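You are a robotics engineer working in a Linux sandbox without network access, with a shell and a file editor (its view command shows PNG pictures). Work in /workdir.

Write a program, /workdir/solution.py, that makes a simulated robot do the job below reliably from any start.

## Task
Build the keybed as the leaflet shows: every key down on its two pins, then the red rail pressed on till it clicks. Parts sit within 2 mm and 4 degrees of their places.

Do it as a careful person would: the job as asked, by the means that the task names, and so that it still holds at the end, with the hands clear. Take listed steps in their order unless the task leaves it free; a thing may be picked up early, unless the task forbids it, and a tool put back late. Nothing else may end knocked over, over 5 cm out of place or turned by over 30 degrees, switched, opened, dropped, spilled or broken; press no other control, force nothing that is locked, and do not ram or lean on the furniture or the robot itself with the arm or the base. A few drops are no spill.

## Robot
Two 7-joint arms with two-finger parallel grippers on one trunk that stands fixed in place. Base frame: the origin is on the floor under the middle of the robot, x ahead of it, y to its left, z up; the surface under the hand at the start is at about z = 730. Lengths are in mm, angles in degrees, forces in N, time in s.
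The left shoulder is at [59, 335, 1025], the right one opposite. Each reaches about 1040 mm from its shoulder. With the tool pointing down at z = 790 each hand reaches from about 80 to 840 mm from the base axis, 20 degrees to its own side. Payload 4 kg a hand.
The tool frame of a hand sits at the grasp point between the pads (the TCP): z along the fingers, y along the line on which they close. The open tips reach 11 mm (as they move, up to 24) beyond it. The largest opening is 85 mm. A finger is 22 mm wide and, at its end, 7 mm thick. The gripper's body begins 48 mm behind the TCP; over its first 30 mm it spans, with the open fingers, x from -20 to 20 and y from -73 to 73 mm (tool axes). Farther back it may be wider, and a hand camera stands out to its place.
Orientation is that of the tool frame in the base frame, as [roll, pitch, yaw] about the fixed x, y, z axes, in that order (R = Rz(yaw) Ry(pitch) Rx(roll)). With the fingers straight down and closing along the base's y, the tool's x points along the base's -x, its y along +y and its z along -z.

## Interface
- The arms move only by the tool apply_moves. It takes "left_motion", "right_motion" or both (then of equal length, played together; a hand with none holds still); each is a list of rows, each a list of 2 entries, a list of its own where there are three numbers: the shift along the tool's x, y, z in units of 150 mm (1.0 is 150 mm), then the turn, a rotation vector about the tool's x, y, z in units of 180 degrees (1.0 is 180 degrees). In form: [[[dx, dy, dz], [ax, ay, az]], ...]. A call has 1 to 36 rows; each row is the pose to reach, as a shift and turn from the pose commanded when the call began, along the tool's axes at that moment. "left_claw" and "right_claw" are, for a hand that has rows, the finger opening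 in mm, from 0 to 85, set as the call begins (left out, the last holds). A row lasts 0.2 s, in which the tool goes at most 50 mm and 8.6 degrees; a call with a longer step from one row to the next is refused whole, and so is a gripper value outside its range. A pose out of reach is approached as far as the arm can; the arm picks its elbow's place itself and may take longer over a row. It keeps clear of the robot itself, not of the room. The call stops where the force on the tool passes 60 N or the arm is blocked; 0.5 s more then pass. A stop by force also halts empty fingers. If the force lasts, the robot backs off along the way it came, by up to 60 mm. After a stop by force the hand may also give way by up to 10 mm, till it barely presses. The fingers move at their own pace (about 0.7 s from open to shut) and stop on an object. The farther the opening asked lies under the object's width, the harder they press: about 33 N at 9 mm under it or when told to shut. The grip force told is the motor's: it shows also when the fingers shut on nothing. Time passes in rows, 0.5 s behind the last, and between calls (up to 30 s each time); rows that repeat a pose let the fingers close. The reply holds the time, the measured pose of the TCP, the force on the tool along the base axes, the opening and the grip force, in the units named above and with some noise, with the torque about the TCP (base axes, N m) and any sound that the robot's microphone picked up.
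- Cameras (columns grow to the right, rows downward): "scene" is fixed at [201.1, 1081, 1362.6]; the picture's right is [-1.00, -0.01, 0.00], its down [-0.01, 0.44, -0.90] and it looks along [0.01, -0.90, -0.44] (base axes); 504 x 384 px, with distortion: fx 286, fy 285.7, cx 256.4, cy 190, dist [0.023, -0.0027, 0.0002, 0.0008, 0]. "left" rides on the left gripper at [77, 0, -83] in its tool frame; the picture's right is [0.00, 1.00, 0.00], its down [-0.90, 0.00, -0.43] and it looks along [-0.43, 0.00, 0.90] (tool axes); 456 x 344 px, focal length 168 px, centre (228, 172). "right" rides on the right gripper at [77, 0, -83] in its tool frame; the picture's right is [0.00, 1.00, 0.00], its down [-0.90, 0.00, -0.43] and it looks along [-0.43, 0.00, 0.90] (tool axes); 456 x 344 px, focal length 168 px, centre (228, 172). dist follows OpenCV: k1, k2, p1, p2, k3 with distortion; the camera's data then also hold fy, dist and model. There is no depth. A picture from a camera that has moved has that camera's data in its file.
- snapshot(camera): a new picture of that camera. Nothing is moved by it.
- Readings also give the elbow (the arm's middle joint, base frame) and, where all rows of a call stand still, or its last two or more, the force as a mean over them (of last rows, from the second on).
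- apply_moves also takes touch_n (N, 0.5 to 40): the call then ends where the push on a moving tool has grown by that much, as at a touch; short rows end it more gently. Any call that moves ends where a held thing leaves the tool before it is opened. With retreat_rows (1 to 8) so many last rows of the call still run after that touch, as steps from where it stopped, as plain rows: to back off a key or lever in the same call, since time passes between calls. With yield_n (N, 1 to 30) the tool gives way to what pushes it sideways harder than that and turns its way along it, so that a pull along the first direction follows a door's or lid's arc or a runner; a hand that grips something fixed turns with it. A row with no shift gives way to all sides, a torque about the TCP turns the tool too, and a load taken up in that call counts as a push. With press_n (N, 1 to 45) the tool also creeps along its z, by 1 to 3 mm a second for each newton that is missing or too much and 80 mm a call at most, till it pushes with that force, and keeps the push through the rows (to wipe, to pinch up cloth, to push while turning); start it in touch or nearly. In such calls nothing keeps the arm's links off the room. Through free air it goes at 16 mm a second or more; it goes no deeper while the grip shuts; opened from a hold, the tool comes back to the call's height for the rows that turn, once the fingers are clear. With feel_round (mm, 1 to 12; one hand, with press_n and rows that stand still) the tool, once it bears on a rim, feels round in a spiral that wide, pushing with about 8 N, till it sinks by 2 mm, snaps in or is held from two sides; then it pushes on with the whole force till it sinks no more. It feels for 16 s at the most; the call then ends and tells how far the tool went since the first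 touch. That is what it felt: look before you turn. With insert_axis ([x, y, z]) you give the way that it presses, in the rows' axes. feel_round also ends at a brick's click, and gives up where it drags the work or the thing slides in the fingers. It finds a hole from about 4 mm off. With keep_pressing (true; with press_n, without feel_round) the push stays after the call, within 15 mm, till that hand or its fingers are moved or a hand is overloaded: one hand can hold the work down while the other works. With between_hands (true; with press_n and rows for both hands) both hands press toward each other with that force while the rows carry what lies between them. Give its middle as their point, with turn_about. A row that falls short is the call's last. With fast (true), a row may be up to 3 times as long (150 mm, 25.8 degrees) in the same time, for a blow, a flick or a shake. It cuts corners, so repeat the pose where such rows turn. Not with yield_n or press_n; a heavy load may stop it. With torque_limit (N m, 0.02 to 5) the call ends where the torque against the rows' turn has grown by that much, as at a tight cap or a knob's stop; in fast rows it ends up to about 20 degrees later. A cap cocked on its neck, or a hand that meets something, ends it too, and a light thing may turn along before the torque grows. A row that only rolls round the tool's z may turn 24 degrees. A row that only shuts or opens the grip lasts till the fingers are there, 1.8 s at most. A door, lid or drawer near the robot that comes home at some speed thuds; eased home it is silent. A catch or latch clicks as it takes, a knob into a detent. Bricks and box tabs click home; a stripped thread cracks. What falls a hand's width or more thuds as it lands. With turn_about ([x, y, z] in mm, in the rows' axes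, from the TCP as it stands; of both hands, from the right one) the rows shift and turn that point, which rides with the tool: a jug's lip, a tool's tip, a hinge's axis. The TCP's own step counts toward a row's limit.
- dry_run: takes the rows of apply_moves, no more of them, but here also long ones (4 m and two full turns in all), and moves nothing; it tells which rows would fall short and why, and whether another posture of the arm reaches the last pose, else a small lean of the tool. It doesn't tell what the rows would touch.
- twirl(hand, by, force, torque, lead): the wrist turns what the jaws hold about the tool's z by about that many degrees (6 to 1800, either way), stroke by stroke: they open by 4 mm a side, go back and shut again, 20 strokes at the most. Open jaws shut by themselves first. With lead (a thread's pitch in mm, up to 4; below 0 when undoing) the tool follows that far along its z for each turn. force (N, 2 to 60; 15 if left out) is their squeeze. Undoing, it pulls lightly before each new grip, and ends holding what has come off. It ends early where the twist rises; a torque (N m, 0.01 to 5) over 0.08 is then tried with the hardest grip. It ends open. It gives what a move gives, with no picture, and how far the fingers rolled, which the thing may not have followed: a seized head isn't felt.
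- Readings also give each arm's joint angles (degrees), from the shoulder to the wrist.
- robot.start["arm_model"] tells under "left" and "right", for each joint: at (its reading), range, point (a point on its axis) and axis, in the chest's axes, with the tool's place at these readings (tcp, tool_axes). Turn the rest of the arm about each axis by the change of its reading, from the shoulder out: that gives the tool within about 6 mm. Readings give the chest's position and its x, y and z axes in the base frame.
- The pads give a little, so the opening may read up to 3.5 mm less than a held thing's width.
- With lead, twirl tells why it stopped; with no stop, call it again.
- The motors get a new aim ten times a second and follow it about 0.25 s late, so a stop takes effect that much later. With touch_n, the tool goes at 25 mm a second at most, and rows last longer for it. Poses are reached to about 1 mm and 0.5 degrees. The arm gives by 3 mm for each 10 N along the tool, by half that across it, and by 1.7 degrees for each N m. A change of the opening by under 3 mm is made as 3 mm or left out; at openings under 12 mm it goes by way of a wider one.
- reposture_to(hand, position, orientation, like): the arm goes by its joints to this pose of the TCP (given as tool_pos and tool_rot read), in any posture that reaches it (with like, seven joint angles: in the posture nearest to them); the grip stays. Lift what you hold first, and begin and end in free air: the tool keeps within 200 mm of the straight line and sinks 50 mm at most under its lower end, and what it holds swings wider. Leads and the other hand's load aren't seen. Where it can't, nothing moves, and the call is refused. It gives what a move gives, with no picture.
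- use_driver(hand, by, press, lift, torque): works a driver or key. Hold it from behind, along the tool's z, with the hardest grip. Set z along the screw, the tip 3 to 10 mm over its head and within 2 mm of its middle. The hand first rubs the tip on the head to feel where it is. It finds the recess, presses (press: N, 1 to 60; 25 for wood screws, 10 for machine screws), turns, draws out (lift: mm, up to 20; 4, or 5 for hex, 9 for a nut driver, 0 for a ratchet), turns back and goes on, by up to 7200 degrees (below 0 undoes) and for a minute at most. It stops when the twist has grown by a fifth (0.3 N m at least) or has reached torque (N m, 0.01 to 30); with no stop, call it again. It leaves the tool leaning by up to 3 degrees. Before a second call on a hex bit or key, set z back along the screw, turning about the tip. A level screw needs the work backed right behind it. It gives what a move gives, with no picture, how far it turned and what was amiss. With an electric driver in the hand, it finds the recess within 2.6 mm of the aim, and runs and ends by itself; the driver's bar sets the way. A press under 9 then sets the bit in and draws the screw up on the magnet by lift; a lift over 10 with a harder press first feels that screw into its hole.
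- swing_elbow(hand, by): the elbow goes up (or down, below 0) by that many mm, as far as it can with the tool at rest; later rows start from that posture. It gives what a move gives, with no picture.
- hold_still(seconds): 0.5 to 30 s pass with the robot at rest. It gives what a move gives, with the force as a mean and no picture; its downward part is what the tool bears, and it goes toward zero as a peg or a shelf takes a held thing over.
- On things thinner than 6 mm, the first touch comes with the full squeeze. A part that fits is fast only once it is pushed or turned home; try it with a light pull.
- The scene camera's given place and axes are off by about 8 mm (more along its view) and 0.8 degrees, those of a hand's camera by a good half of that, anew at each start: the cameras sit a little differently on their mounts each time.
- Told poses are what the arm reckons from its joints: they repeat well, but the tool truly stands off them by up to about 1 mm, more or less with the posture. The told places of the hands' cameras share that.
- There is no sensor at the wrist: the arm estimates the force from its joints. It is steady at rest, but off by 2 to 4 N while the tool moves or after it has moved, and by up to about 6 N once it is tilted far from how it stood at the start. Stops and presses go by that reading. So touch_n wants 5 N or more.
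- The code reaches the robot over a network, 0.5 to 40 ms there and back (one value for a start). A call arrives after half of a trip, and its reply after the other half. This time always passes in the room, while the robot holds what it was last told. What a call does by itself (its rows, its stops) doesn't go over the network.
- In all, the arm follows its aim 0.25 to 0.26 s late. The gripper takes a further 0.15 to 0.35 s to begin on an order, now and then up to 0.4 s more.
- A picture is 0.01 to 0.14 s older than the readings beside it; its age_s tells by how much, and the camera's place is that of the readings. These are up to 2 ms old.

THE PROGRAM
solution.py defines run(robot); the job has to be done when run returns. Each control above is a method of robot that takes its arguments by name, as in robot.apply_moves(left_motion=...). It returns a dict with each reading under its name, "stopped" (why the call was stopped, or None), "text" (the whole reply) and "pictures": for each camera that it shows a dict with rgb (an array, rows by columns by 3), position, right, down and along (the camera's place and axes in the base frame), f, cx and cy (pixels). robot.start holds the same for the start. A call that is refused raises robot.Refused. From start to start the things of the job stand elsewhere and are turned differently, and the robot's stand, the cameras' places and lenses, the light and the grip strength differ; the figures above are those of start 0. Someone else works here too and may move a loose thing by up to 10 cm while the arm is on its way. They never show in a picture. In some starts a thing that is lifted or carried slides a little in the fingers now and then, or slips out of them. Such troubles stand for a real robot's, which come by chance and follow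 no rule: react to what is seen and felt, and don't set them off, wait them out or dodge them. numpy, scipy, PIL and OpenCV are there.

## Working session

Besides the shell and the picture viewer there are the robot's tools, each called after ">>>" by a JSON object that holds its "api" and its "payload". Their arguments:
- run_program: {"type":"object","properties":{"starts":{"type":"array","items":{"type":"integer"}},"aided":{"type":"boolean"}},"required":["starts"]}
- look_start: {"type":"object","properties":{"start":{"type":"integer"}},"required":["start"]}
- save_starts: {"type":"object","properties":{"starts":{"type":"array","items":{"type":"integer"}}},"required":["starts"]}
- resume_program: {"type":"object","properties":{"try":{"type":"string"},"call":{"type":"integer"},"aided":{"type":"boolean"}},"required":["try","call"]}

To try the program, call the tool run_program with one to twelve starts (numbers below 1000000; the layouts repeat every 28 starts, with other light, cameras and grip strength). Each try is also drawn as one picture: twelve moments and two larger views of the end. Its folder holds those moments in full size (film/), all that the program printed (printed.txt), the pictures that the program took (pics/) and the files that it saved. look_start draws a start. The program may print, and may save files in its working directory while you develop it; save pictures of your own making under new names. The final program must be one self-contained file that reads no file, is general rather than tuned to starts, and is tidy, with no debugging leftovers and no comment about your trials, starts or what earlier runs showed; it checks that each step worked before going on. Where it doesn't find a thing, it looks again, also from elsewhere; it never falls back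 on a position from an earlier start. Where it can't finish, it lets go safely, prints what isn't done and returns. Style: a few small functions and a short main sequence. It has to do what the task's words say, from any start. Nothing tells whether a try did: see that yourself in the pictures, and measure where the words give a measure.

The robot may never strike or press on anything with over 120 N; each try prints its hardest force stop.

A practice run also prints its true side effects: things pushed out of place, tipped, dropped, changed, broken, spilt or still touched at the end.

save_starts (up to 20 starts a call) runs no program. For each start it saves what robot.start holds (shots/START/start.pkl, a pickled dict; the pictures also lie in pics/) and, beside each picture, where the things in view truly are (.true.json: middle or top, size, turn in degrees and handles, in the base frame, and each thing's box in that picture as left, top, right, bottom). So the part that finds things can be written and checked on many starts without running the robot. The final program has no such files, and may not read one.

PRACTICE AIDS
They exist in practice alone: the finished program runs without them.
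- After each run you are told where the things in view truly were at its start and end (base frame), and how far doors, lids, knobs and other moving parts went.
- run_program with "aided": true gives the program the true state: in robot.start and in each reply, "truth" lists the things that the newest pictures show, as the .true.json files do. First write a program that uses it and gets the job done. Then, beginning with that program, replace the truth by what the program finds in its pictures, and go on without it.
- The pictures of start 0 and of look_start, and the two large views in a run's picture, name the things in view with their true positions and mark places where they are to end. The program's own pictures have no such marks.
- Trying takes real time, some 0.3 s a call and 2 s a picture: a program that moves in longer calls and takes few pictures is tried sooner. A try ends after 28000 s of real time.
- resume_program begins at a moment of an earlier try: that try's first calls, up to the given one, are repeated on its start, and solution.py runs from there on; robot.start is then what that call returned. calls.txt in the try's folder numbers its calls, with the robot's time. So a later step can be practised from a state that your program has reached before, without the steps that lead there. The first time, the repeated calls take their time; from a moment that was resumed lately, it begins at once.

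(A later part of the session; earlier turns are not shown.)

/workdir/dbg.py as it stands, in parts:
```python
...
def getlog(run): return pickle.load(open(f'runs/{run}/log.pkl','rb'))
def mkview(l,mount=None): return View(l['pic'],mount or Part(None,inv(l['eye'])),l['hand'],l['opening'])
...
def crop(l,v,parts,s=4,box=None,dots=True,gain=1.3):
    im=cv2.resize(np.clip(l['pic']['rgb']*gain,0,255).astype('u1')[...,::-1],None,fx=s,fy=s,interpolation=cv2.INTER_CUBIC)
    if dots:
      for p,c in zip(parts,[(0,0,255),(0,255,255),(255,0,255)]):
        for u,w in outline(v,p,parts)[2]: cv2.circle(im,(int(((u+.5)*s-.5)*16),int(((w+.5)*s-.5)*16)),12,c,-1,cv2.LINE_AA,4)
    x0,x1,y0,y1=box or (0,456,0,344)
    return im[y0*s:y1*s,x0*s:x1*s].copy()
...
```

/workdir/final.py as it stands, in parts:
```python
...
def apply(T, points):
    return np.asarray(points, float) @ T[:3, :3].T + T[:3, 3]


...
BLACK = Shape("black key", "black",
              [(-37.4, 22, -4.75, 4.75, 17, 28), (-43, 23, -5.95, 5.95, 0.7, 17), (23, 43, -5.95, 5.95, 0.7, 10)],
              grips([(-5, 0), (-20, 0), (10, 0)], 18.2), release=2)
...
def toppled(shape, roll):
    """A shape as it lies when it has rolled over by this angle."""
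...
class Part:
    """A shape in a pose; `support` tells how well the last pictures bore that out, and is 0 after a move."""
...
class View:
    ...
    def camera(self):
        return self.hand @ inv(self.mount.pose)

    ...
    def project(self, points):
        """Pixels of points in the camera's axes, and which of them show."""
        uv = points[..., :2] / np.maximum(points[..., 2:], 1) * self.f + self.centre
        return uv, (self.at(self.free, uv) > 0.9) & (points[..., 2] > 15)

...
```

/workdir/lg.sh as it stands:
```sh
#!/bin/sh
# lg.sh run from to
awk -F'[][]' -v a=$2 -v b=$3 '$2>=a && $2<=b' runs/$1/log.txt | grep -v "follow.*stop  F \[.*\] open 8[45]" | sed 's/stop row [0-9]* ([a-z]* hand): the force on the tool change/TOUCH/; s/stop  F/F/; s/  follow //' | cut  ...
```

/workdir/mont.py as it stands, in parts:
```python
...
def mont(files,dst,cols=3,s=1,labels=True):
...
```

>>> {"api": "run_program", "payload": {"starts": [308,312,317,318,320,322,329,330,332,334,311,310], "aided": false}}

```text
start 308: the program ran to its end; ended at 1083 s after 526 calls; force stops 0; side effects: none; picture: runs/032_start308/film.png
truly, at the start (base frame, mm): keybed frame middle [656.0, 8.0, 747.0], turned -86.0 degrees; low c piano key middle [475.0, -10.0, 738.0], turned -84.0 degrees; black piano key middle [529.0, 271.0, 744.0], turned -87.0 degrees; d piano key middle [602.0, 310.0, 738.0], turned -92.0 degrees; black piano key middle [621.0, -304.0, 744.0], turned -107.0 degrees; e piano key middle [482.0, -78.0, 738.0], turned 90.0 degrees; f piano key middle [477.0, 35.0, 738.0], turned -90.0 degrees; black piano key middle [630.0, 178.0, 744.0], turned -78.0 degrees; g piano key middle [419.0, -197.0, 738.0], turned -141.0 degrees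; black piano key middle [755.0, 247.0, 744.0], turned 59.0 degrees; a piano key middle [433.0, 210.0, 738.0], turned -6.0 degrees; black piano key middle [487.0, 355.0, 744.0], turned -35.0 degrees; b piano key middle [464.0, -292.0, 738.0], turned -87.0 degrees; high c piano key middle [467.0, 97.0, 738.0], turned -97.0 degrees; key rail middle [631.0, -215.0, 739.0], turned -1.0 degrees; brown mailer left inner wall middle [495.0, -350.0, 731.0], turned to -0.0 degrees (shut 90.0, open 0.0)
truly, at the end (base frame, mm): keybed frame middle [655.0, 8.0, 747.0], turned -86.0 degrees; low c piano key middle [653.0, 91.0, 751.0], turned -87.0 degrees; black piano key middle [681.0, 54.0, 757.0], turned -86.0 degrees; d piano key middle [655.0, 67.0, 751.0], turned -86.0 degrees; black piano key middle [683.0, 14.0, 757.0], turned -86.0 degrees; e piano key middle [656.0, 43.0, 751.0], turned -86.0 degrees; f piano key middle [658.0, 20.0, 751.0], turned -86.0 degrees; black piano key middle [678.0, 83.0, 757.0], turned -86.0 degrees; g piano key middle [660.0, -4.0, 751.0], turned -87.0 degrees; black piano key middle [687.0, -40.0, 757.0], turned -86.0 degrees; a piano key middle [661.0, -27.0, 751.0], turned -86.0 degrees; black piano key middle [685.0, -14.0, 757.0], turned -86.0 degrees; b piano key middle [663.0, -50.0, 751.0], turned -86.0 degrees; high c piano key middle [664.0, -74.0, 751.0], turned -86.0 degrees; key rail middle [719.0, 12.0, 763.0], turned -86.0 degrees; claw arm middle [455.0, 451.0, 759.0], turned -75.0 degrees
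truly, parts that move: brown mailer left inner wall turns from 90 (shut) to 0 (open) degrees: -0 at the start, -0 to -0 on the way, -0 at the end; brown mailer front wall turns from 90 (shut) to 0 (open) degrees: 0 at the start, 0 to 0 on the way, 0 at the end; brown mailer left back ear turns from 90 (shut) to 0 (open) degrees: 0 at the start, 0 to 0 on the way, 0 at the end; brown mailer left lid wing turns from 90 (shut) to 0 (open) degrees: 0 at the start, 0 to 0 on the way, 0 at the end; brown mailer left wall top turns from 90 (shut) to 0 (open) degrees: -0 at the start, -0 to -0 on the way, -0 at the end; brown mailer left front ear turns from 90 (shut) to 0 (open) degrees: -0 at the start, -0 to -0 on the way, -0 at the end
Trying again: the right arm did not arrive: stopped in row 16 (right hand): the held thing left the tool; the commanded pose is now the measured one
Trying again: the left arm did not arrive: stopped in row 7 (left hand): the held thing left the tool; the commanded pose is now the measured one
Trying again: the frame is not where it was

start 312: the program ran to its end; ended at 666 s after 334 calls; force stops 0; side effects: none; picture: runs/032_start312/film.png
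truly, at the start (base frame, mm): keybed frame middle [649.0, 10.0, 747.0], turned -90.0 degrees; low c piano key middle [461.0, -51.0, 738.0], turned -95.0 degrees; black piano key middle [432.0, 228.0, 744.0], turned -83.0 degrees; d piano key middle [467.0, 102.0, 738.0], turned -91.0 degrees; black piano key middle [468.0, -304.0, 744.0], turned -169.0 degrees; e piano key middle [443.0, -175.0, 738.0], turned -87.0 degrees; f piano key middle [468.0, 0.0, 738.0], turned -84.0 degrees; black piano key middle [725.0, 184.0, 744.0], turned 82.0 degrees; g piano key middle [600.0, -297.0, 738.0], turned 137.0 degrees; black piano key middle [487.0, 303.0, 744.0], turned 56.0 degrees; a piano key middle [487.0, 163.0, 738.0], turned -90.0 degrees; black piano key middle [663.0, 249.0, 744.0], turned 69.0 degrees; b piano key middle [462.0, -130.0, 738.0], turned -89.0 degrees; high c piano key middle [475.0, 55.0, 738.0], turned -85.0 degrees; key rail middle [735.0, -297.0, 739.0], turned -82.0 degrees; bent model leg middle [566.0, 385.0, 769.0], turned -70.0 degrees
truly, at the end (base frame, mm): keybed frame middle [649.0, 10.0, 747.0], turned -90.0 degrees; low c piano key middle [651.0, 92.0, 751.0], turned -89.0 degrees; black piano key middle [676.0, -13.0, 757.0], turned -90.0 degrees; d piano key middle [651.0, 68.0, 751.0], turned -90.0 degrees; black piano key middle [676.0, 13.0, 757.0], turned -90.0 degrees; e piano key middle [652.0, 45.0, 751.0], turned -89.0 degrees; f piano key middle [652.0, 22.0, 751.0], turned -90.0 degrees; black piano key middle [676.0, -41.0, 757.0], turned -89.0 degrees; g piano key middle [651.0, -2.0, 751.0], turned -90.0 degrees; black piano key middle [676.0, 54.0, 757.0], turned -90.0 degrees; a piano key middle [652.0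, -25.0, 751.0], turned -90.0 degrees; black piano key middle [676.0, 83.0, 757.0], turned -90.0 degrees; b piano key middle [652.0, -49.0, 751.0], turned -90.0 degrees; high c piano key middle [653.0, -72.0, 751.0], turned -90.0 degrees; key rail middle [713.0, 11.0, 763.0], turned 90.0 degrees; brown mailer left front ear middle [425.0, -474.0, 731.0], turned to -0.0 degrees (shut 90.0, open 0.0)
truly, parts that move: brown mailer left front ear turns from 90 (shut) to 0 (open) degrees: -0 at the start, -0 to -0 on the way, -0 at the end; brown mailer left inner wall turns from 90 (shut) to 0 (open) degrees: -0 at the start, -0 to -0 on the way, -0 at the end; brown mailer tuck flap turns from 90 (shut) to 0 (open) degrees: -0 at the start, -0 to -0 on the way, -0 at the end; brown mailer left lid wing turns from 90 (shut) to 0 (open) degrees: 0 at the start, 0 to 0 on the way, 0 at the end; brown mailer left back ear turns from 90 (shut) to 0 (open) degrees: 0 at the start, 0 to 0 on the way, 0 at the end; brown mailer left wall top turns from 90 (shut) to 0 (open) degrees: -0 at the start, -0 to -0 on the way, -0 at the end; brown mailer front wall turns from 90 (shut) to 0 (open) degrees: 0 at the start, 0 to 0 on the way, 0 at the end; brown mailer left outer wall turns from 90 (shut) to 0 (open) degrees: -0 at the start, -0 to -0 on the way, -0 at the end

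start 317: the program ran to its end; ended at 896 s after 436 calls; force stops 0; side effects: none; picture: runs/032_start317/film.png
truly, at the start (base frame, mm): keybed frame middle [731.0, -160.0, 747.0], turned -89.0 degrees; low c piano key middle [513.0, -157.0, 738.0], turned -92.0 degrees; black piano key middle [595.0, 158.0, 744.0], turned 138.0 degrees; d piano key middle [456.0, -4.0, 738.0], turned 167.0 degrees; black piano key middle [445.0, -466.0, 744.0], turned 22.0 degrees; e piano key middle [544.0, -306.0, 738.0], turned -104.0 degrees; f piano key middle [494.0, -105.0, 738.0], turned -93.0 degrees; black piano key middle [591.0, -25.0, 744.0], turned 112.0 degrees; g piano key middle [563.0, -376.0, 738.0], turned 84.0 degrees; black piano key middle [445.0, 182.0, 744.0], turned -19.0 degrees; a piano key middle [501.0, 194.0, 738.0], turned 6.0 degrees; black piano key middle [757.0, 84.0, 744.0], turned 37.0 degrees; b piano key middle [551.0, -207.0, 738.0], turned -100.0 degrees; high c piano key middle [720.0, 168.0, 738.0], turned -81.0 degrees; key rail middle [730.0, -414.0, 739.0], turned 103.0 degrees; bent model leg middle [616.0, 285.0, 769.0], turned -70.0 degrees
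truly, at the end (base frame, mm): keybed frame middle [685.0, -163.0, 747.0], turned -91.0 degrees; low c piano key middle [690.0, -81.0, 751.0], turned -91.0 degrees; d piano key middle [690.0, -105.0, 751.0], turned -91.0 degrees; black piano key middle [714.0, -91.0, 757.0], turned -91.0 degrees; e piano key middle [689.0, -128.0, 751.0], turned -91.0 degrees; f piano key middle [688.0, -151.0, 751.0], turned -91.0 degrees; g piano key middle [688.0, -175.0, 751.0], turned -91.0 degrees; black piano key middle [714.0, -119.0, 757.0], turned -91.0 degrees; a piano key middle [688.0, -198.0, 751.0], turned -91.0 degrees; black piano key middle [712.0, -214.0, 757.0], turned -91.0 degrees; b piano key middle [688.0, -222.0, 751.0], turned -91.0 degrees; key rail middle [749.0, -165.0, 763.0], turned -91.0 degrees; brown mailer left front ear middle [475.0, -574.0, 731.0], turned to -0.0 degrees (shut 90.0, open 0.0); model hip block middle [515.0, 440.0, 742.0], turned -78.0 degrees; brown mailer left inner wall middle [545.0, -500.0, 731.0], turned to -0.0 degrees (shut 90.0, open 0.0); brown mailer left wall top middle [545.0, -530.0, 731.0], turned to -0.0 degrees (shut 90.0, open 0.0)
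truly, parts that move: brown mailer left front ear turns from 90 (shut) to 0 (open) degrees: -0 at the start, -0 to -0 on the way, -0 at the end; brown mailer left inner wall turns from 90 (shut) to 0 (open) degrees: -0 at the start, -0 to -0 on the way, -0 at the end; brown mailer left lid wing turns from 90 (shut) to 0 (open) degrees: 0 at the start, 0 to 0 on the way, 0 at the end; brown mailer left back ear turns from 90 (shut) to 0 (open) degrees: 0 at the start, 0 to 0 on the way, 0 at the end; brown mailer left wall top turns from 90 (shut) to 0 (open) degrees: -0 at the start, -0 to -0 on the way, -0 at the end
Trying again: the G key is not where it was

start 318: the program ran to its end; ended at 670 s after 331 calls; force stops 0; side effects: none; picture: runs/032_start318/film.png
truly, at the start (base frame, mm): keybed frame middle [689.0, -105.0, 747.0], turned 90.0 degrees; low c piano key middle [457.0, -100.0, 738.0], turned -91.0 degrees; black piano key middle [584.0, 76.0, 744.0], turned 169.0 degrees; d piano key middle [442.0, 139.0, 738.0], turned 88.0 degrees; black piano key middle [442.0, -363.0, 744.0], turned 86.0 degrees; e piano key middle [427.0, -264.0, 738.0], turned -165.0 degrees; f piano key middle [448.0, -45.0, 738.0], turned -81.0 degrees; black piano key middle [755.0, 90.0, 744.0], turned 114.0 degrees; g piano key middle [701.0, -384.0, 738.0], turned -31.0 degrees; black piano key middle [723.0, 157.0, 744.0], turned 85.0 degrees; a piano key middle [499.0, 240.0, 738.0], turned 133.0 degrees; black piano key middle [508.0, 20.0, 744.0], turned -104.0 degrees; b piano key middle [507.0, -157.0, 738.0], turned -98.0 degrees; high c piano key middle [542.0, -263.0, 738.0], turned -177.0 degrees; key rail middle [693.0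, -277.0, 739.0], turned 180.0 degrees; bent model leg middle [566.0, 335.0, 769.0], turned -70.0 degrees
truly, at the end (base frame, mm): keybed frame middle [689.0, -105.0, 747.0], turned 90.0 degrees; low c piano key middle [686.0, -188.0, 751.0], turned 90.0 degrees; black piano key middle [661.0, -108.0, 757.0], turned 90.0 degrees; d piano key middle [685.0, -164.0, 751.0], turned 90.0 degrees; black piano key middle [661.0, -150.0, 757.0], turned 90.0 degrees; e piano key middle [685.0, -140.0, 751.0], turned 90.0 degrees; f piano key middle [685.0, -117.0, 751.0], turned 90.0 degrees; black piano key middle [661.0, -55.0, 757.0], turned 90.0 degrees; g piano key middle [685.0, -93.0, 751.0], turned 90.0 degrees; black piano key middle [661.0, -82.0, 757.0], turned 91.0 degrees; a piano key middle [685.0, -70.0, 751.0], turned 91.0 degrees; black piano key middle [661.0, -178.0, 757.0], turned 90.0 degrees; b piano key middle [685.0, -46.0, 751.0], turned 90.0 degrees; high c piano key middle [685.0, -23.0, 751.0], turned 90.0 degrees; key rail middle [625.0, -106.0, 763.0], turned -90.0 degrees; brown mailer left front ear middle [425.0, -524.0, 731.0], turned to -0.0 degrees (shut 90.0, open 0.0)
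truly, parts that move: brown mailer left front ear turns from 90 (shut) to 0 (open) degrees: -0 at the start, -0 to -0 on the way, -0 at the end; brown mailer left inner wall turns from 90 (shut) to 0 (open) degrees: -0 at the start, -0 to -0 on the way, -0 at the end; brown mailer left back ear turns from 90 (shut) to 0 (open) degrees: 0 at the start, 0 to 0 on the way, 0 at the end; brown mailer left lid wing turns from 90 (shut) to 0 (open) degrees: 0 at the start, 0 to 0 on the way, 0 at the end; brown mailer left wall top turns from 90 (shut) to 0 (open) degrees: -0 at the start, -0 to -0 on the way, -0 at the end; brown mailer left outer wall turns from 90 (shut) to 0 (open) degrees: -0 at the start, -0 to -0 on the way, -0 at the end

start 320: the program ran to its end; ended at 695 s after 345 calls; force stops 0; side effects: none; picture: runs/032_start320/film.png
truly, at the start (base frame, mm): keybed frame middle [659.0, -163.0, 747.0], turned -98.0 degrees; low c piano key middle [453.0, -189.0, 738.0], turned -89.0 degrees; black piano key middle [524.0, 148.0, 744.0], turned -49.0 degrees; d piano key middle [514.0, 21.0, 738.0], turned -101.0 degrees; black piano key middle [488.0, -392.0, 744.0], turned 146.0 degrees; e piano key middle [467.0, -251.0, 738.0], turned -104.0 degrees; f piano key middle [439.0, -108.0, 738.0], turned -68.0 degrees; black piano key middle [640.0, 212.0, 744.0], turned 100.0 degrees; g piano key middle [602.0, -324.0, 738.0], turned 86.0 degrees; black piano key middle [657.0, 25.0, 744.0], turned -107.0 degrees; a piano key middle [474.0, 82.0, 738.0], turned 97.0 degrees; black piano key middle [755.0, 147.0, 744.0], turned -72.0 degrees; b piano key middle [365.0, -312.0, 738.0], turned 177.0 degrees; high c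 piano key middle [469.0, -38.0, 738.0], turned -90.0 degrees; key rail middle [657.0, -428.0, 739.0], turned -149.0 degrees; claw arm middle [455.0, 301.0, 759.0], turned -75.0 degrees
truly, at the end (base frame, mm): keybed frame middle [659.0, -163.0, 747.0], turned -98.0 degrees; low c piano key middle [675.0, -82.0, 751.0], turned -99.0 degrees; d piano key middle [671.0, -105.0, 751.0], turned -98.0 degrees; e piano key middle [668.0, -129.0, 751.0], turned -98.0 degrees; f piano key middle [664.0, -152.0, 751.0], turned -98.0 degrees; black piano key middle [680.0, -216.0, 757.0], turned -98.0 degrees; g piano key middle [661.0, -174.0, 751.0], turned -98.0 degrees; black piano key middle [687.0, -163.0, 757.0], turned -98.0 degrees; a piano key middle [658.0, -198.0, 751.0], turned -98.0 degrees; black piano key middle [683.0, -190.0, 757.0], turned -98.0 degrees; b piano key middle [654.0, -221.0, 751.0], turned -98.0 degrees; high c piano key middle [651.0, -244.0, 751.0], turned -98.0 degrees; key rail middle [723.0, -172.0, 763.0], turned -98.0 degrees; model hip block middle [465.0, 440.0, 742.0], turned -78.0 degrees; brown mailer left front ear middle [425.0, -574.0, 731.0], turned to -0.0 degrees (shut 90.0, open 0.0); brown mailer left inner wall middle [495.0, -500.0, 731.0], turned to -0.0 degrees (shut 90.0, open 0.0)
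truly, parts that move: brown mailer left inner wall turns from 90 (shut) to 0 (open) degrees: -0 at the start, -0 to -0 on the way, -0 at the end; brown mailer left lid wing turns from 90 (shut) to 0 (open) degrees: 0 at the start, 0 to 0 on the way, 0 at the end; brown mailer left front ear turns from 90 (shut) to 0 (open) degrees: -0 at the start, -0 to -0 on the way, -0 at the end

start 322: the program ran to its end; ended at 808 s after 394 calls; force stops 0; side effects: none; picture: runs/032_start322/film.png
truly, at the start (base frame, mm): keybed frame middle [663.0, -46.0, 747.0], turned 8.0 degrees; low c piano key middle [459.0, -106.0, 738.0], turned -87.0 degrees; black piano key middle [497.0, 146.0, 744.0], turned -85.0 degrees; d piano key middle [615.0, -235.0, 738.0], turned -81.0 degrees; black piano key middle [434.0, -369.0, 744.0], turned 12.0 degrees; e piano key middle [451.0, -208.0, 738.0], turned -91.0 degrees; f piano key middle [457.0, -43.0, 738.0], turned -95.0 degrees; black piano key middle [681.0, 89.0, 744.0], turned 64.0 degrees; g piano key middle [481.0, -298.0, 738.0], turned -91.0 degrees; black piano key middle [600.0, 206.0, 744.0], turned -65.0 degrees; a piano key middle [375.0, 103.0, 738.0], turned 164.0 degrees; black piano key middle [487.0, 212.0, 744.0], turned 130.0 degrees; b piano key middle [459.0, -162.0, 738.0], turned -84.0 degrees; high c piano key middle [529.0, 88.0, 738.0], turned -97.0 degrees; key rail middle [629.0, -350.0, 739.0], turned 173.0 degrees; bent model leg middle [566.0, 335.0, 769.0], turned -70.0 degrees
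truly, at the end (base frame, mm): keybed frame middle [663.0, -46.0, 747.0], turned 8.0 degrees; low c piano key middle [582.0, -55.0, 751.0], turned 8.0 degrees; black piano key middle [615.0, -25.0, 757.0], turned 8.0 degrees; d piano key middle [605.0, -51.0, 751.0], turned 8.0 degrees; black piano key middle [656.0, -19.0, 757.0], turned 8.0 degrees; e piano key middle [628.0, -47.0, 751.0], turned 8.0 degrees; f piano key middle [651.0, -44.0, 751.0], turned 8.0 degrees; black piano key middle [683.0, -15.0, 757.0], turned 8.0 degrees; g piano key middle [675.0, -42.0, 751.0], turned 8.0 degrees; black piano key middle [588.0, -28.0, 757.0], turned 8.0 degrees; a piano key middle [698.0, -38.0, 751.0], turned 8.0 degrees; key rail middle [655.0, 18.0, 763.0], turned -172.0 degrees; brown mailer left front ear middle [425.0, -524.0, 731.0], turned to -0.0 degrees (shut 90.0, open 0.0); model hip block middle [465.0, 490.0, 742.0], turned -78.0 degrees; claw arm middle [455.0, 351.0, 759.0], turned -75.0 degrees; brown mailer front wall middle [424.0, -615.0, 731.0], turned to 0.0 degrees (shut 90.0, open 0.0)
truly, parts that move: brown mailer left front ear turns from 90 (shut) to 0 (open) degrees: -0 at the start, -0 to -0 on the way, -0 at the end; brown mailer left inner wall turns from 90 (shut) to 0 (open) degrees: -0 at the start, -0 to -0 on the way, -0 at the end; brown mailer left back ear turns from 90 (shut) to 0 (open) degrees: 0 at the start, 0 to 0 on the way, 0 at the end; brown mailer left lid wing turns from 90 (shut) to 0 (open) degrees: 0 at the start, 0 to 0 on the way, 0 at the end; brown mailer left wall top turns from 90 (shut) to 0 (open) degrees: -0 at the start, -0 to -0 on the way, -0 at the end; brown mailer front wall turns from 90 (shut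) to 0 (open) degrees: 0 at the start, 0 to 0 on the way, 0 at the end
Trying again: the right arm did not arrive: stopped in row 6 (right hand): the held thing left the tool; the commanded pose is now the measured one

start 329: the program ran to its end; ended at 761 s after 368 calls; force stops 0; side effects: none; picture: runs/032_start329/film.png
truly, at the start (base frame, mm): keybed frame middle [718.0, -19.0, 747.0], turned -75.0 degrees; low c piano key middle [525.0, -48.0, 738.0], turned -90.0 degrees; black piano key middle [651.0, 240.0, 744.0], turned -126.0 degrees; d piano key middle [498.0, 317.0, 738.0], turned 120.0 degrees; black piano key middle [468.0, -250.0, 744.0], turned -45.0 degrees; e piano key middle [509.0, -160.0, 738.0], turned -87.0 degrees; f piano key middle [509.0, -4.0, 738.0], turned -92.0 degrees; black piano key middle [413.0, 200.0, 744.0], turned 174.0 degrees; g piano key middle [585.0, -284.0, 738.0], turned -70.0 degrees; black piano key middle [659.0, 299.0, 744.0], turned -89.0 degrees; a piano key middle [514.0, 143.0, 738.0], turned -92.0 degrees; black piano key middle [861.0, 186.0, 744.0], turned -34.0 degrees; b piano key middle [484.0, -89.0, 738.0], turned -91.0 degrees; high c piano key middle [511.0, 72.0, 738.0], turned -66.0 degrees; key rail middle [742.0, -284.0, 739.0], turned -90.0 degrees; claw arm middle [505.0, 401.0, 759.0], turned -75.0 degrees
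truly, at the end (base frame, mm): keybed frame middle [718.0, -19.0, 747.0], turned -75.0 degrees; low c piano key middle [700.0, 61.0, 751.0], turned -75.0 degrees; black piano key middle [733.0, 31.0, 757.0], turned -75.0 degrees; d piano key middle [706.0, 39.0, 751.0], turned -75.0 degrees; black piano key middle [751.0, -34.0, 757.0], turned -75.0 degrees; e piano key middle [712.0, 16.0, 751.0], turned -75.0 degrees; f piano key middle [718.0, -7.0, 751.0], turned -75.0 degrees; black piano key middle [743.0, -9.0, 757.0], turned -75.0 degrees; g piano key middle [724.0, -30.0, 751.0], turned -75.0 degrees; black piano key middle [726.0, 58.0, 757.0], turned -75.0 degrees; a piano key middle [730.0, -52.0, 751.0], turned -75.0 degrees; black piano key middle [758.0, -61.0, 757.0], turned -75.0 degrees; b piano key middle [736.0, -75.0, 751.0], turned -75.0 degrees; high c piano key middle [742.0, -98.0, 751.0], turned -75.0 degrees; key rail middle [780.0, -3.0, 763.0], turned -75.0 degrees; brown mailer left front ear middle [475.0, -474.0, 731.0], turned to -0.0 degrees (shut 90.0, open 0.0)
truly, parts that move: brown mailer left front ear turns from 90 (shut) to 0 (open) degrees: -0 at the start, -0 to -0 on the way, -0 at the end; brown mailer left inner wall turns from 90 (shut) to 0 (open) degrees: -0 at the start, -0 to -0 on the way, -0 at the end; brown mailer left back ear turns from 90 (shut) to 0 (open) degrees: 0 at the start, 0 to 0 on the way, 0 at the end; brown mailer left lid wing turns from 90 (shut) to 0 (open) degrees: 0 at the start, 0 to 0 on the way, 0 at the end; brown mailer tuck flap turns from 90 (shut) to 0 (open) degrees: -0 at the start, -0 to -0 on the way, -0 at the end; brown mailer left outer wall turns from 90 (shut) to 0 (open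) degrees: -0 at the start, -0 to -0 on the way, -0 at the end; brown mailer left wall top turns from 90 (shut) to 0 (open) degrees: -0 at the start, -0 to -0 on the way, -0 at the end; brown mailer front wall turns from 90 (shut) to 0 (open) degrees: 0 at the start, 0 to 0 on the way, 0 at the end

start 330: the program ran to its end; ended at 810 s after 392 calls; force stops 0; side effects: none; picture: runs/032_start330/film.png
truly, at the start (base frame, mm): keybed frame middle [721.0, -158.0, 747.0], turned -80.0 degrees; low c piano key middle [528.0, -168.0, 738.0], turned -95.0 degrees; black piano key middle [769.0, 95.0, 744.0], turned -116.0 degrees; d piano key middle [519.0, -59.0, 738.0], turned -84.0 degrees; black piano key middle [445.0, -388.0, 744.0], turned -110.0 degrees; e piano key middle [477.0, -327.0, 738.0], turned 78.0 degrees; f piano key middle [662.0, -332.0, 738.0], turned -107.0 degrees; black piano key middle [675.0, 4.0, 744.0], turned 75.0 degrees; g piano key middle [415.0, -135.0, 738.0], turned 2.0 degrees; black piano key middle [540.0, 157.0, 744.0], turned -7.0 degrees; a piano key middle [589.0, 68.0, 738.0], turned -100.0 degrees; black piano key middle [473.0, 73.0, 744.0], turned -22.0 degrees; b piano key middle [665.0, -509.0, 738.0], turned 111.0 degrees; high c piano key middle [535.0, -116.0, 738.0], turned -90.0 degrees; key rail middle [618.0, -426.0, 739.0], turned 5.0 degrees; bent model leg middle [616.0, 235.0, 769.0], turned -70.0 degrees
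truly, at the end (base frame, mm): keybed frame middle [683.0, -97.0, 747.0], turned -81.0 degrees; low c piano key middle [673.0, -15.0, 751.0], turned -81.0 degrees; black piano key middle [718.0, -143.0, 757.0], turned -81.0 degrees; d piano key middle [677.0, -39.0, 751.0], turned -81.0 degrees; black piano key middle [713.0, -115.0, 757.0], turned -81.0 degrees; e piano key middle [680.0, -61.0, 751.0], turned -81.0 degrees; f piano key middle [684.0, -85.0, 751.0], turned -80.0 degrees; black piano key middle [699.0, -20.0, 757.0], turned -81.0 degrees; g piano key middle [688.0, -108.0, 751.0], turned -81.0 degrees; black piano key middle [703.0, -48.0, 757.0], turned -81.0 degrees; a piano key middle [692.0, -131.0, 751.0], turned -81.0 degrees; black piano key middle [709.0, -89.0, 757.0], turned -80.0 degrees; b piano key middle [695.0, -154.0, 751.0], turned -80.0 degrees; high c piano key middle [699.0, -177.0, 751.0], turned -81.0 degrees; key rail middle [746.0, -86.0, 763.0], turned -81.0 degrees; model hip block middle [515.0, 390.0, 742.0], turned -78.0 degrees
truly, parts that move: brown mailer left inner wall turns from 90 (shut) to 0 (open) degrees: -0 at the start, -0 to -0 on the way, -0 at the end; brown mailer left front ear turns from 90 (shut) to 0 (open) degrees: -0 at the start, -0 to -0 on the way, -0 at the end; brown mailer left lid wing turns from 90 (shut) to 0 (open) degrees: 0 at the start, 0 to 0 on the way, 0 at the end

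start 332: the program ran to its end; ended at 789 s after 387 calls; force stops 0; side effects: none; picture: runs/032_start332/film.png
truly, at the start (base frame, mm): keybed frame middle [733.0, 36.0, 747.0], turned -97.0 degrees; low c piano key middle [466.0, -282.0, 738.0], turned 138.0 degrees; black piano key middle [703.0, 285.0, 744.0], turned -86.0 degrees; d piano key middle [484.0, 177.0, 738.0], turned -88.0 degrees; black piano key middle [771.0, -284.0, 744.0], turned -81.0 degrees; e piano key middle [500.0, -119.0, 738.0], turned -89.0 degrees; f piano key middle [558.0, 29.0, 738.0], turned -70.0 degrees; black piano key middle [774.0, -146.0, 744.0], turned -106.0 degrees; g piano key middle [535.0, -173.0, 738.0], turned -88.0 degrees; black piano key middle [547.0, 266.0, 744.0], turned 97.0 degrees; a piano key middle [463.0, 327.0, 738.0], turned -178.0 degrees; black piano key middle [667.0, 220.0, 744.0], turned 142.0 degrees; b piano key middle [483.0, -45.0, 738.0], turned -94.0 degrees; high c piano key middle [549.0, 106.0, 738.0], turned -86.0 degrees; key rail middle [739.0, -204.0, 739.0], turned -5.0 degrees; claw arm middle [505.0, 451.0, 759.0], turned -75.0 degrees
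truly, at the end (base frame, mm): keybed frame middle [696.0, 21.0, 747.0], turned -89.0 degrees; low c piano key middle [699.0, 103.0, 751.0], turned -89.0 degrees; black piano key middle [724.0, 65.0, 757.0], turned -89.0 degrees; d piano key middle [699.0, 79.0, 751.0], turned -90.0 degrees; black piano key middle [724.0, -30.0, 757.0], turned -89.0 degrees; e piano key middle [698.0, 55.0, 751.0], turned -89.0 degrees; f piano key middle [700.0, 33.0, 751.0], turned -90.0 degrees; black piano key middle [724.0, -2.0, 757.0], turned -89.0 degrees; g piano key middle [700.0, 9.0, 751.0], turned -89.0 degrees; black piano key middle [723.0, 94.0, 757.0], turned -90.0 degrees; a piano key middle [700.0, -14.0, 751.0], turned -89.0 degrees; black piano key middle [724.0, 24.0, 757.0], turned -89.0 degrees; b piano key middle [700.0, -39.0, 751.0], turned -89.0 degrees; high c piano key middle [700.0, -61.0, 751.0], turned -89.0 degrees; key rail middle [760.0, 21.0, 763.0], turned -89.0 degrees; brown mailer front wall middle [474.0, -515.0, 731.0], turned to 0.0 degrees (shut 90.0, open 0.0)
truly, parts that move: brown mailer front wall turns from 90 (shut) to 0 (open) degrees: 0 at the start, 0 to 0 on the way, 0 at the end; brown mailer left wall top turns from 90 (shut) to 0 (open) degrees: -0 at the start, -0 to -0 on the way, -0 at the end; brown mailer left outer wall turns from 90 (shut) to 0 (open) degrees: -0 at the start, -0 to -0 on the way, -0 at the end; brown mailer left inner wall turns from 90 (shut) to 0 (open) degrees: -0 at the start, -0 to -0 on the way, -0 at the end; brown mailer left lid wing turns from 90 (shut) to 0 (open) degrees: 0 at the start, 0 to 0 on the way, 0 at the end; brown mailer left back ear turns from 90 (shut) to 0 (open) degrees: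 0 at the start, 0 to 0 on the way, 0 at the end; brown mailer tuck flap turns from 90 (shut) to 0 (open) degrees: -0 at the start, -0 to -0 on the way, -0 at the end; brown mailer left front ear turns from 90 (shut) to 0 (open) degrees: -0 at the start, -0 to -0 on the way, -0 at the end

start 334: the program ran to its end; ended at 1369 s after 632 calls; force stops 0; side effects: none; picture: runs/032_start334/film.png
truly, at the start (base frame, mm): keybed frame middle [680.0, -62.0, 747.0], turned -92.0 degrees; low c piano key middle [436.0, -105.0, 738.0], turned -83.0 degrees; black piano key middle [633.0, 149.0, 744.0], turned -171.0 degrees; d piano key middle [495.0, 59.0, 738.0], turned -93.0 degrees; black piano key middle [542.0, -243.0, 744.0], turned 44.0 degrees; e piano key middle [716.0, -254.0, 738.0], turned 89.0 degrees; f piano key middle [475.0, -52.0, 738.0], turned -90.0 degrees; black piano key middle [637.0, 81.0, 744.0], turned -88.0 degrees; g piano key middle [407.0, -338.0, 738.0], turned 177.0 degrees; black piano key middle [709.0, 169.0, 744.0], turned -24.0 degrees; a piano key middle [463.0, 132.0, 738.0], turned -89.0 degrees; black piano key middle [422.0, 230.0, 744.0], turned -116.0 degrees; b piano key middle [463.0, -171.0, 738.0], turned -98.0 degrees; high c piano key middle [433.0, 5.0, 738.0], turned -94.0 degrees; key rail middle [589.0, -359.0, 739.0], turned -28.0 degrees; brown mailer left inner wall middle [495.0, -450.0, 731.0], turned to -0.0 degrees (shut 90.0, open 0.0)
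truly, at the end (base frame, mm): keybed frame middle [680.0, -62.0, 747.0], turned -92.0 degrees; low c piano key middle [686.0, 20.0, 751.0], turned -92.0 degrees; black piano key middle [710.0, 9.0, 757.0], turned -92.0 degrees; d piano key middle [685.0, -4.0, 751.0], turned -92.0 degrees; black piano key middle [708.0, -60.0, 757.0], turned -92.0 degrees; e piano key middle [684.0, -28.0, 751.0], turned -92.0 degrees; f piano key middle [683.0, -50.0, 751.0], turned -92.0 degrees; black piano key middle [709.0, -19.0, 757.0], turned -92.0 degrees; g piano key middle [682.0, -74.0, 751.0], turned -92.0 degrees; black piano key middle [706.0, -114.0, 757.0], turned -92.0 degrees; a piano key middle [681.0, -97.0, 751.0], turned -92.0 degrees; black piano key middle [707.0, -87.0, 757.0], turned -92.0 degrees; b piano key middle [681.0, -121.0, 751.0], turned -92.0 degrees; high c piano key middle [680.0, -144.0, 751.0], turned -92.0 degrees; brown mailer left front ear middle [425.0, -524.0, 731.0], turned to -0.0 degrees (shut 90.0, open 0.0); model hip block middle [465.0, 490.0, 742.0], turned -78.0 degrees
truly, parts that move: brown mailer left inner wall turns from 90 (shut) to 0 (open) degrees: -0 at the start, -0 to -0 on the way, -0 at the end; brown mailer left front ear turns from 90 (shut) to 0 (open) degrees: -0 at the start, -0 to -0 on the way, -0 at the end; brown mailer left lid wing turns from 90 (shut) to 0 (open) degrees: 0 at the start, 0 to 0 on the way, 0 at the end
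Trying again: the right arm did not arrive: stopped in row 7 (right hand): the held thing left the tool; the commanded pose is now the measured one
Trying again: the fingers came down on something at the black key
Trying again: the fingers came down on something at the black key
Trying again: the black key is not in the fingers

start 311: the program ran to its end; ended at 858 s after 420 calls; force stops 0; side effects: none; picture: runs/032_start311/film.png
truly, at the start (base frame, mm): keybed frame middle [691.0, -23.0, 747.0], turned -90.0 degrees; low c piano key middle [494.0, -41.0, 738.0], turned -75.0 degrees; black piano key middle [464.0, 199.0, 744.0], turned -99.0 degrees; d piano key middle [482.0, 100.0, 738.0], turned -89.0 degrees; black piano key middle [795.0, -189.0, 744.0], turned -99.0 degrees; e piano key middle [494.0, -202.0, 738.0], turned -90.0 degrees; f piano key middle [513.0, 146.0, 738.0], turned 89.0 degrees; black piano key middle [783.0, 196.0, 744.0], turned -46.0 degrees; g piano key middle [486.0, -328.0, 738.0], turned 151.0 degrees; black piano key middle [462.0, 283.0, 744.0], turned 48.0 degrees; a piano key middle [585.0, 285.0, 738.0], turned -103.0 degrees; black piano key middle [685.0, 178.0, 744.0], turned -92.0 degrees; b piano key middle [501.0, -141.0, 738.0], turned -95.0 degrees; high c piano key middle [493.0, 45.0, 738.0], turned -92.0 degrees; key rail middle [700.0, -335.0, 739.0], turned 126.0 degrees; claw arm middle [505.0, 401.0, 759.0], turned -75.0 degrees
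truly, at the end (base frame, mm): keybed frame middle [679.0, -25.0, 747.0], turned -93.0 degrees; low c piano key middle [686.0, 57.0, 751.0], turned -94.0 degrees; black piano key middle [707.0, -24.0, 757.0], turned -94.0 degrees; d piano key middle [685.0, 33.0, 751.0], turned -93.0 degrees; black piano key middle [705.0, -50.0, 757.0], turned -93.0 degrees; e piano key middle [684.0, 10.0, 751.0], turned -94.0 degrees; f piano key middle [682.0, -14.0, 751.0], turned -93.0 degrees; black piano key middle [703.0, -77.0, 757.0], turned -93.0 degrees; g piano key middle [681.0, -37.0, 751.0], turned -94.0 degrees; black piano key middle [711.0, 46.0, 757.0], turned -94.0 degrees; a piano key middle [680.0, -61.0, 751.0], turned -94.0 degrees; black piano key middle [709.0, 18.0, 757.0], turned -93.0 degrees; b piano key middle [679.0, -84.0, 751.0], turned -93.0 degrees; high c piano key middle [677.0, -107.0, 751.0], turned -93.0 degrees; key rail middle [742.0, -28.0, 763.0], turned -93.0 degrees; brown mailer left front ear middle [475.0, -474.0, 731.0], turned to -0.0 degrees (shut 90.0, open 0.0)
truly, parts that move: brown mailer left front ear turns from 90 (shut) to 0 (open) degrees: -0 at the start, -0 to -0 on the way, -0 at the end; brown mailer left inner wall turns from 90 (shut) to 0 (open) degrees: -0 at the start, -0 to -0 on the way, -0 at the end; brown mailer left lid wing turns from 90 (shut) to 0 (open) degrees: 0 at the start, 0 to 0 on the way, 0 at the end; brown mailer left wall top turns from 90 (shut) to 0 (open) degrees: -0 at the start, -0 to -0 on the way, -0 at the end; brown mailer left outer wall turns from 90 (shut) to 0 (open) degrees: -0 at the start, -0 to -0 on the way, -0 at the end; brown mailer back wall turns from 90 (shut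) to 0 (open) degrees: -0 at the start, -0 to -0 on the way, -0 at the end; brown mailer left back ear turns from 90 (shut) to 0 (open) degrees: 0 at the start, 0 to 0 on the way, 0 at the end; brown mailer tuck flap turns from 90 (shut) to 0 (open) degrees: -0 at the start, -0 to -0 on the way, -0 at the end
Trying again: the left arm did not arrive: stopped in row 11 (left hand): the held thing left the tool; the commanded pose is now the measured one

start 310: the program ran to its end; ended at 735 s after 359 calls; force stops 0; side effects: none; picture: runs/032_start310/film.png
truly, at the start (base frame, mm): keybed frame middle [661.0, -135.0, 747.0], turned -63.0 degrees; low c piano key middle [452.0, -117.0, 738.0], turned -72.0 degrees; black piano key middle [559.0, 202.0, 744.0], turned 74.0 degrees; d piano key middle [371.0, 56.0, 738.0], turned 178.0 degrees; black piano key middle [706.0, -451.0, 744.0], turned -128.0 degrees; e piano key middle [459.0, -260.0, 738.0], turned -87.0 degrees; f piano key middle [627.0, -308.0, 738.0], turned 97.0 degrees; black piano key middle [642.0, 137.0, 744.0], turned -178.0 degrees; g piano key middle [464.0, -306.0, 738.0], turned -93.0 degrees; black piano key middle [717.0, 94.0, 744.0], turned -57.0 degrees; a piano key middle [419.0, -43.0, 738.0], turned -88.0 degrees; black piano key middle [561.0, 108.0, 744.0], turned 114.0 degrees; b piano key middle [440.0, -204.0, 738.0], turned -92.0 degrees; high c piano key middle [393.0, 209.0, 738.0], turned 4.0 degrees; key rail middle [522.0, -404.0, 739.0], turned 18.0 degrees; brown mailer left inner wall middle [495.0, -500.0, 731.0], turned to -0.0 degrees (shut 90.0, open 0.0)
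truly, at the end (base frame, mm): keybed frame middle [661.0, -136.0, 747.0], turned -63.0 degrees; low c piano key middle [626.0, -61.0, 751.0], turned -63.0 degrees; d piano key middle [637.0, -82.0, 751.0], turned -63.0 degrees; black piano key middle [652.0, -58.0, 757.0], turned -63.0 degrees; e piano key middle [648.0, -103.0, 751.0], turned -63.0 degrees; f piano key middle [658.0, -123.0, 751.0], turned -63.0 degrees; black piano key middle [708.0, -168.0, 757.0], turned -63.0 degrees; g piano key middle [669.0, -145.0, 751.0], turned -63.0 degrees; black piano key middle [684.0, -120.0, 757.0], turned -63.0 degrees; black piano key middle [665.0, -83.0, 757.0], turned -63.0 degrees; high c piano key middle [701.0, -207.0, 751.0], turned -63.0 degrees; key rail middle [718.0, -107.0, 763.0], turned 117.0 degrees; model hip block middle [465.0, 440.0, 742.0], turned -78.0 degrees; brown mailer left front ear middle [425.0, -574.0, 731.0], turned to -0.0 degrees (shut 90.0, open 0.0); brown mailer left inner wall middle [495.0, -500.0, 731.0], turned to -0.0 degrees (shut 90.0, open 0.0); brown mailer left wall top middle [495.0, -530.0, 731.0], turned to -0.0 degrees (shut 90.0, open 0.0)
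truly, parts that move: brown mailer left inner wall turns from 90 (shut) to 0 (open) degrees: -0 at the start, -0 to -0 on the way, -0 at the end; brown mailer left lid wing turns from 90 (shut) to 0 (open) degrees: 0 at the start, 0 to 0 on the way, 0 at the end; brown mailer left wall top turns from 90 (shut) to 0 (open) degrees: -0 at the start, -0 to -0 on the way, -0 at the end; brown mailer left outer wall turns from 90 (shut) to 0 (open) degrees: -0 at the start, -0 to -0 on the way, -0 at the end; brown mailer left front ear turns from 90 (shut) to 0 (open) degrees: -0 at the start, -0 to -0 on the way, -0 at the end
```

```bash
cd /workdir && python3 summ.py 032; grep -E "MISHAP|hunt|take .* black|lay_aside|hand_over|draw_out|SOUND" runs/032_start334/log.txt | cut -c1-170 | tail -32
```

```text
start308 h -0.8..0.2 xy sd [0.3 0.4] 277:!black SLIP; 336:!black SLIP; 427:!black the frame is not where it was; felt4.4; 519:snap; P33:-0.5
start310 h -0.7..-0.3 xy sd [0.4 0.2] felt1.5?; 352:snap; P33:-0.4
start311 h -0.7..-0.0 xy sd [0.3 0.2] 239:!black SLIP; felt5.2; felt4.5; 413:snap; P33:-0.2
start312 h -0.4..0.1 xy sd [0.3 0.3] felt4.0; 327:snap; P33:0.4
start317 h -0.1..0.1 xy sd [0.4 0.3] 154:!G the G key is not where it was; felt1.8; 428:snap; P33:0.2
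start318 h -0.8..0.1 xy sd [0.2 0.3] felt1.6?; 324:snap; P33:-0.2
start320 h -0.4..0.1 xy sd [0.2 0.4] felt1.7; 338:snap; P33:0.2
start322 h -0.3..0.5 xy sd [0.4 0.3] 319:!rail SLIP; felt2.0; 387:snap; P33:-0.1
start329 h -0.2..0.4 xy sd [0.3 0.3] felt4.6; 360:snap; P33:0.4
start330 h -0.5..0.1 xy sd [0.2 0.3] felt2.2; 384:snap; P33:0.7
start332 h -0.7..0.8 xy sd [0.4 0.3] 144:miss E 12.3; felt0.1; felt4.1; 380:snap; P33:1.1
start334 h -0.8..-0.2 xy sd [0.3 0.3] 277:!black SLIP; 334:!black the fingers came down on something at the black key; 386:!black the fingers came down on something at the black key; 440:!black the black key is not in the fingers; 497:HANDOVER; 573:miss black 15.2; felt-0.4; felt4.1; 624:snap; P33:-0.5
[205] take left black key at [632.5, 148.7, 729.9, -80.4, -0.0, 0.0] grip [-24.2, 0.0, 43.8, 0.0, 10.0, 0.0]
[228] take right black key at [637.2, 81.0, 730.1, 1.9, -0.0, 0.0] grip [-24.2, 0.0, 43.8, 0.0, 10.0, 0.0]
[249] take right black key at [541.1, -242.3, 730.0, 134.1, 0.0, 0.0] grip [-9.2, 0.0, 43.8, 0.0, 10.0, 0.0]
[269] take right black key at [421.6, 230.1, 730.0, -26.0, -0.0, -0.0] grip [-22.1, 0.0, 43.2, 0.0, 5.0, 0.0]
[277] MISHAP the right arm did not arrive: stopped in row 7 (right hand): the held thing left the tool; the commanded pose is now the measured one
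[326] hunt black key from [438.0, 212.0, 787.0, -25.0, 0.0, 0.0] within 110: [460.0, 212.0, 727.0, 180.0, 0.0, -43.0] roll 180 support 0.37 31s
[326] lay_aside black key
[326] take left black key at [459.7, 212.0, 727.2, 179.8, 0.2, -42.8] grip [-26.4, -0.0, 27.1, 180.0, -0.0, 0.0]
[334] MISHAP the fingers came down on something at the black key
[380] hunt black key from [460.0, 212.0, 727.0, 180.0, 0.0, -43.0] within 220: [456.0, 212.0, 727.0, -180.0, 0.0, -45.0] roll 180 support 0.34 42s
[380] lay_aside black key
[380] take right black key at [456.4, 211.6, 726.9, -179.7, 0.3, -44.5] grip [-30.6, -0.0, 28.6, 0.0, 10.0, 0.0]
[386] MISHAP the fingers came down on something at the black key
[433] hunt black key from [456.0, 212.0, 727.0, -180.0, 0.0, -45.0] within 330: [377.0, 320.0, 730.0, 90.0, 0.0, 0.0] roll 0 support 0.30 59s
[433] take right black key at [377.0, 320.2, 730.0, 89.7, 0.0, 0.0] grip [3.8, 0.0, 44.3, 180.0, -15.0, 0.0]
[440] MISHAP the black key is not in the fingers
[489] hunt black key from [375.0, 321.0, 730.0, 90.0, 0.0, 0.0] within 440: [409.0, 243.0, 730.0, -51.0, 0.0, -0.0] roll 90 support 0.50 57s
[489] lay_aside black key
[489] take right black key at [409.1, 243.3, 730.0, -50.8, 0.0, -0.0] grip [-24.3, -14.4, 28.0, 180.0, 5.0, 0.0]
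[497] hand_over right
[557] hunt black key from [440.0, 150.0, 730.0, 80.0, -0.0, 0.0] within 440: [440.0, 150.0, 730.0, 80.0, 0.0, -0.0] roll 0 support 0.51 58s
[557] take left black key at [439.9, 150.3, 730.0, 80.1, 0.0, -0.0] grip [-15.2, 0.0, 44.7, 180.0, -25.0, 0.0]
[580] take left black key at [708.7, 169.3, 730.0, 65.5, -0.0, -0.0] grip [-30.2, 0.0, 44.7, 0.0, 25.0, 0.0]
[624] SOUND ['heard: snap'] snap
```

```bash
cd /workdir && sh lg.sh 032_start334 326 336 220 | cut -c1-220; sh lg.sh 032_start334 381 387 220 | cut -c1-220; cat > t33.py <<'E'
from dbg import *
L=getlog('032_start334');S=[i for i,l in enumerate(L) if 'after' in l];print(S)
ims=[]
for i in S[1:5]:
    V=[mkview(l) for l in L[i:i+20]];p=[Part(toppled(BLACK,q[1]%360),q[2]) for q in L[i]['after']['loose'] if q[0]=='black key' and q[2][0,3]<600][0]
    tgt=np.array([430,235,735.])
    best=sorted(range(20),key=lambda k:norm(V[k].camera[:3,3]-tgt)+1000*(not V[k].project(apply(inv(V[k].camera),[tgt]))[1][0]))[:4]
    for k in best:
        u,w=V[k].project(apply(inv(V[k].camera),[tgt]))[0][0].astype(int);u=np.clip(u,55,400);w=np.clip(w,45,298)
        ims.append(crop(L[i+k],V[k],[p],3,(u-55,u+55,w-45,w+45),gain=1.8))
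mont(ims,'v/a.png',4)
E
python3 t33.py
```

```text
[326] hunt black key from [438.0, 212.0, 787.0, -25.0, 0.0, 0.0] within 110: [460.0, 212.0, 727.0, 180.0, 0.0, -43.0] roll 180 support 0.37 31s
[326] survey wall 783 fr[679.0, -62.0, -2.0]0.65 ra[588.0, -359.0, -28.0]0.60 bl[709.0, 169.0, 65.0]0.52 bl[460.0, 212.0, 727.0, 180.0, 0.0, -43.0, 180.0]0.37 34s
[326] lay_aside black key
[326] take left black key at [459.7, 212.0, 727.2, 179.8, 0.2, -42.8] grip [-26.4, -0.0, 27.1, 180.0, -0.0, 0.0]
[329] left [329.5, 479.9, 979.3, 90.0, 0.1, -0.0] {'left_claw': 45.0} err [0.2, -0.6, 1.1, -0.0, -0.0, -0.0] F [1.5, 2.0, -1.9] open 45.1 
[330] left [486.1, 193.5, 792.0, -0.2, -0.2, 42.8] {} err [0.1, 1.0, 0.9, 0.1, -0.2, 0.0] F [1.3, 2.0, -0.9] open 45.1 
[331] left [486.2, 193.5, 792.7, -0.1, -0.2, 42.8] {'left_claw': 21.900000000000002} err [0.0, 0.7, 0.6, -0.3, 0.3, 0.0] F [1.5, 2.5, -1.0] open 22.4 
[332] left [486.1, 193.5, 775.0, -0.2, -0.2, 42.8] {} err [0.4, -0.1, 0.9, -0.3, 0.1, 0.0] F [2.0, 2.3, -1.6] open 22.4 
[333] left [486.1, 193.5, 747.0, -0.2, -0.2, 42.8] {'touch_n': 8} err [-0.2, 6.6, 9.0, -0.2, 0.2, 0.0] TOUCHd  F [1.7, 1.1, 1.5] open 22.4 
[334] left [486.1, 193.5, 775.0, -0.2, -0.2, 42.8] {} err [-0.0, -0.5, -0.5, 0.2, -0.2, 0.0] F [2.5, 2.3, -1.8] open 22.4 
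[334] MISHAP the fingers came down on something at the black key
[335] left [330.0, 480.0, 980.0, 90.0, -0.0, 0.0] {} err [0.3, 1.3, -1.8, 0.1, -0.1, -0.2] F [2.2, 1.3, -0.2] open 22.4 
[336] survey 63
[381] right [420.0, -87.2, 900.0, -90.1, 1.6, -0.2] {'right_claw': 45.0} err [-0.1, -0.3, -0.0, 0.1, 0.0, -0.2] F [1.5, -1.2, -1.1] open 45.1 
[382] right [487.2, 191.7, 792.2, -172.7, 7.4, -45.0] {} err [0.1, -0.7, 0.5, 0.2, 0.1, -0.1] F [-0.4, -1.4, 0.9] open 45.1 
[383] right [487.2, 191.7, 792.6, -172.5, 7.4, -45.1] {'right_claw': 21.900000000000002} err [0.0, -0.3, 0.3, 0.0, 0.1, -0.1] F [-0.2, -1.5, 0.9] open 22.4 
[384] right [487.2, 191.7, 775.2, -172.7, 7.4, -45.0] {} err [-0.0, -0.1, -0.1, -0.1, 0.0, -0.1] F [-0.4, -1.1, 1.3] open 22.4 
[385] right [487.2, 191.7, 747.2, -172.7, 7.4, -45.0] {'touch_n': 8} err [1.0, -8.1, 8.4, 0.0, -0.1, -0.1] TOUCHd F [-2.4, -0.1, 4.9] open 21.9 
[386] right [487.2, 191.7, 775.2, -172.7, 7.4, -45.0] {} err [0.2, 0.2, -0.6, 0.0, -0.1, -0.1] F [-1.5, -0.7, 0.1] open 22.4 
[386] MISHAP the fingers came down on something at the black key
[0, 43, 63, 83, 104, 125]
```

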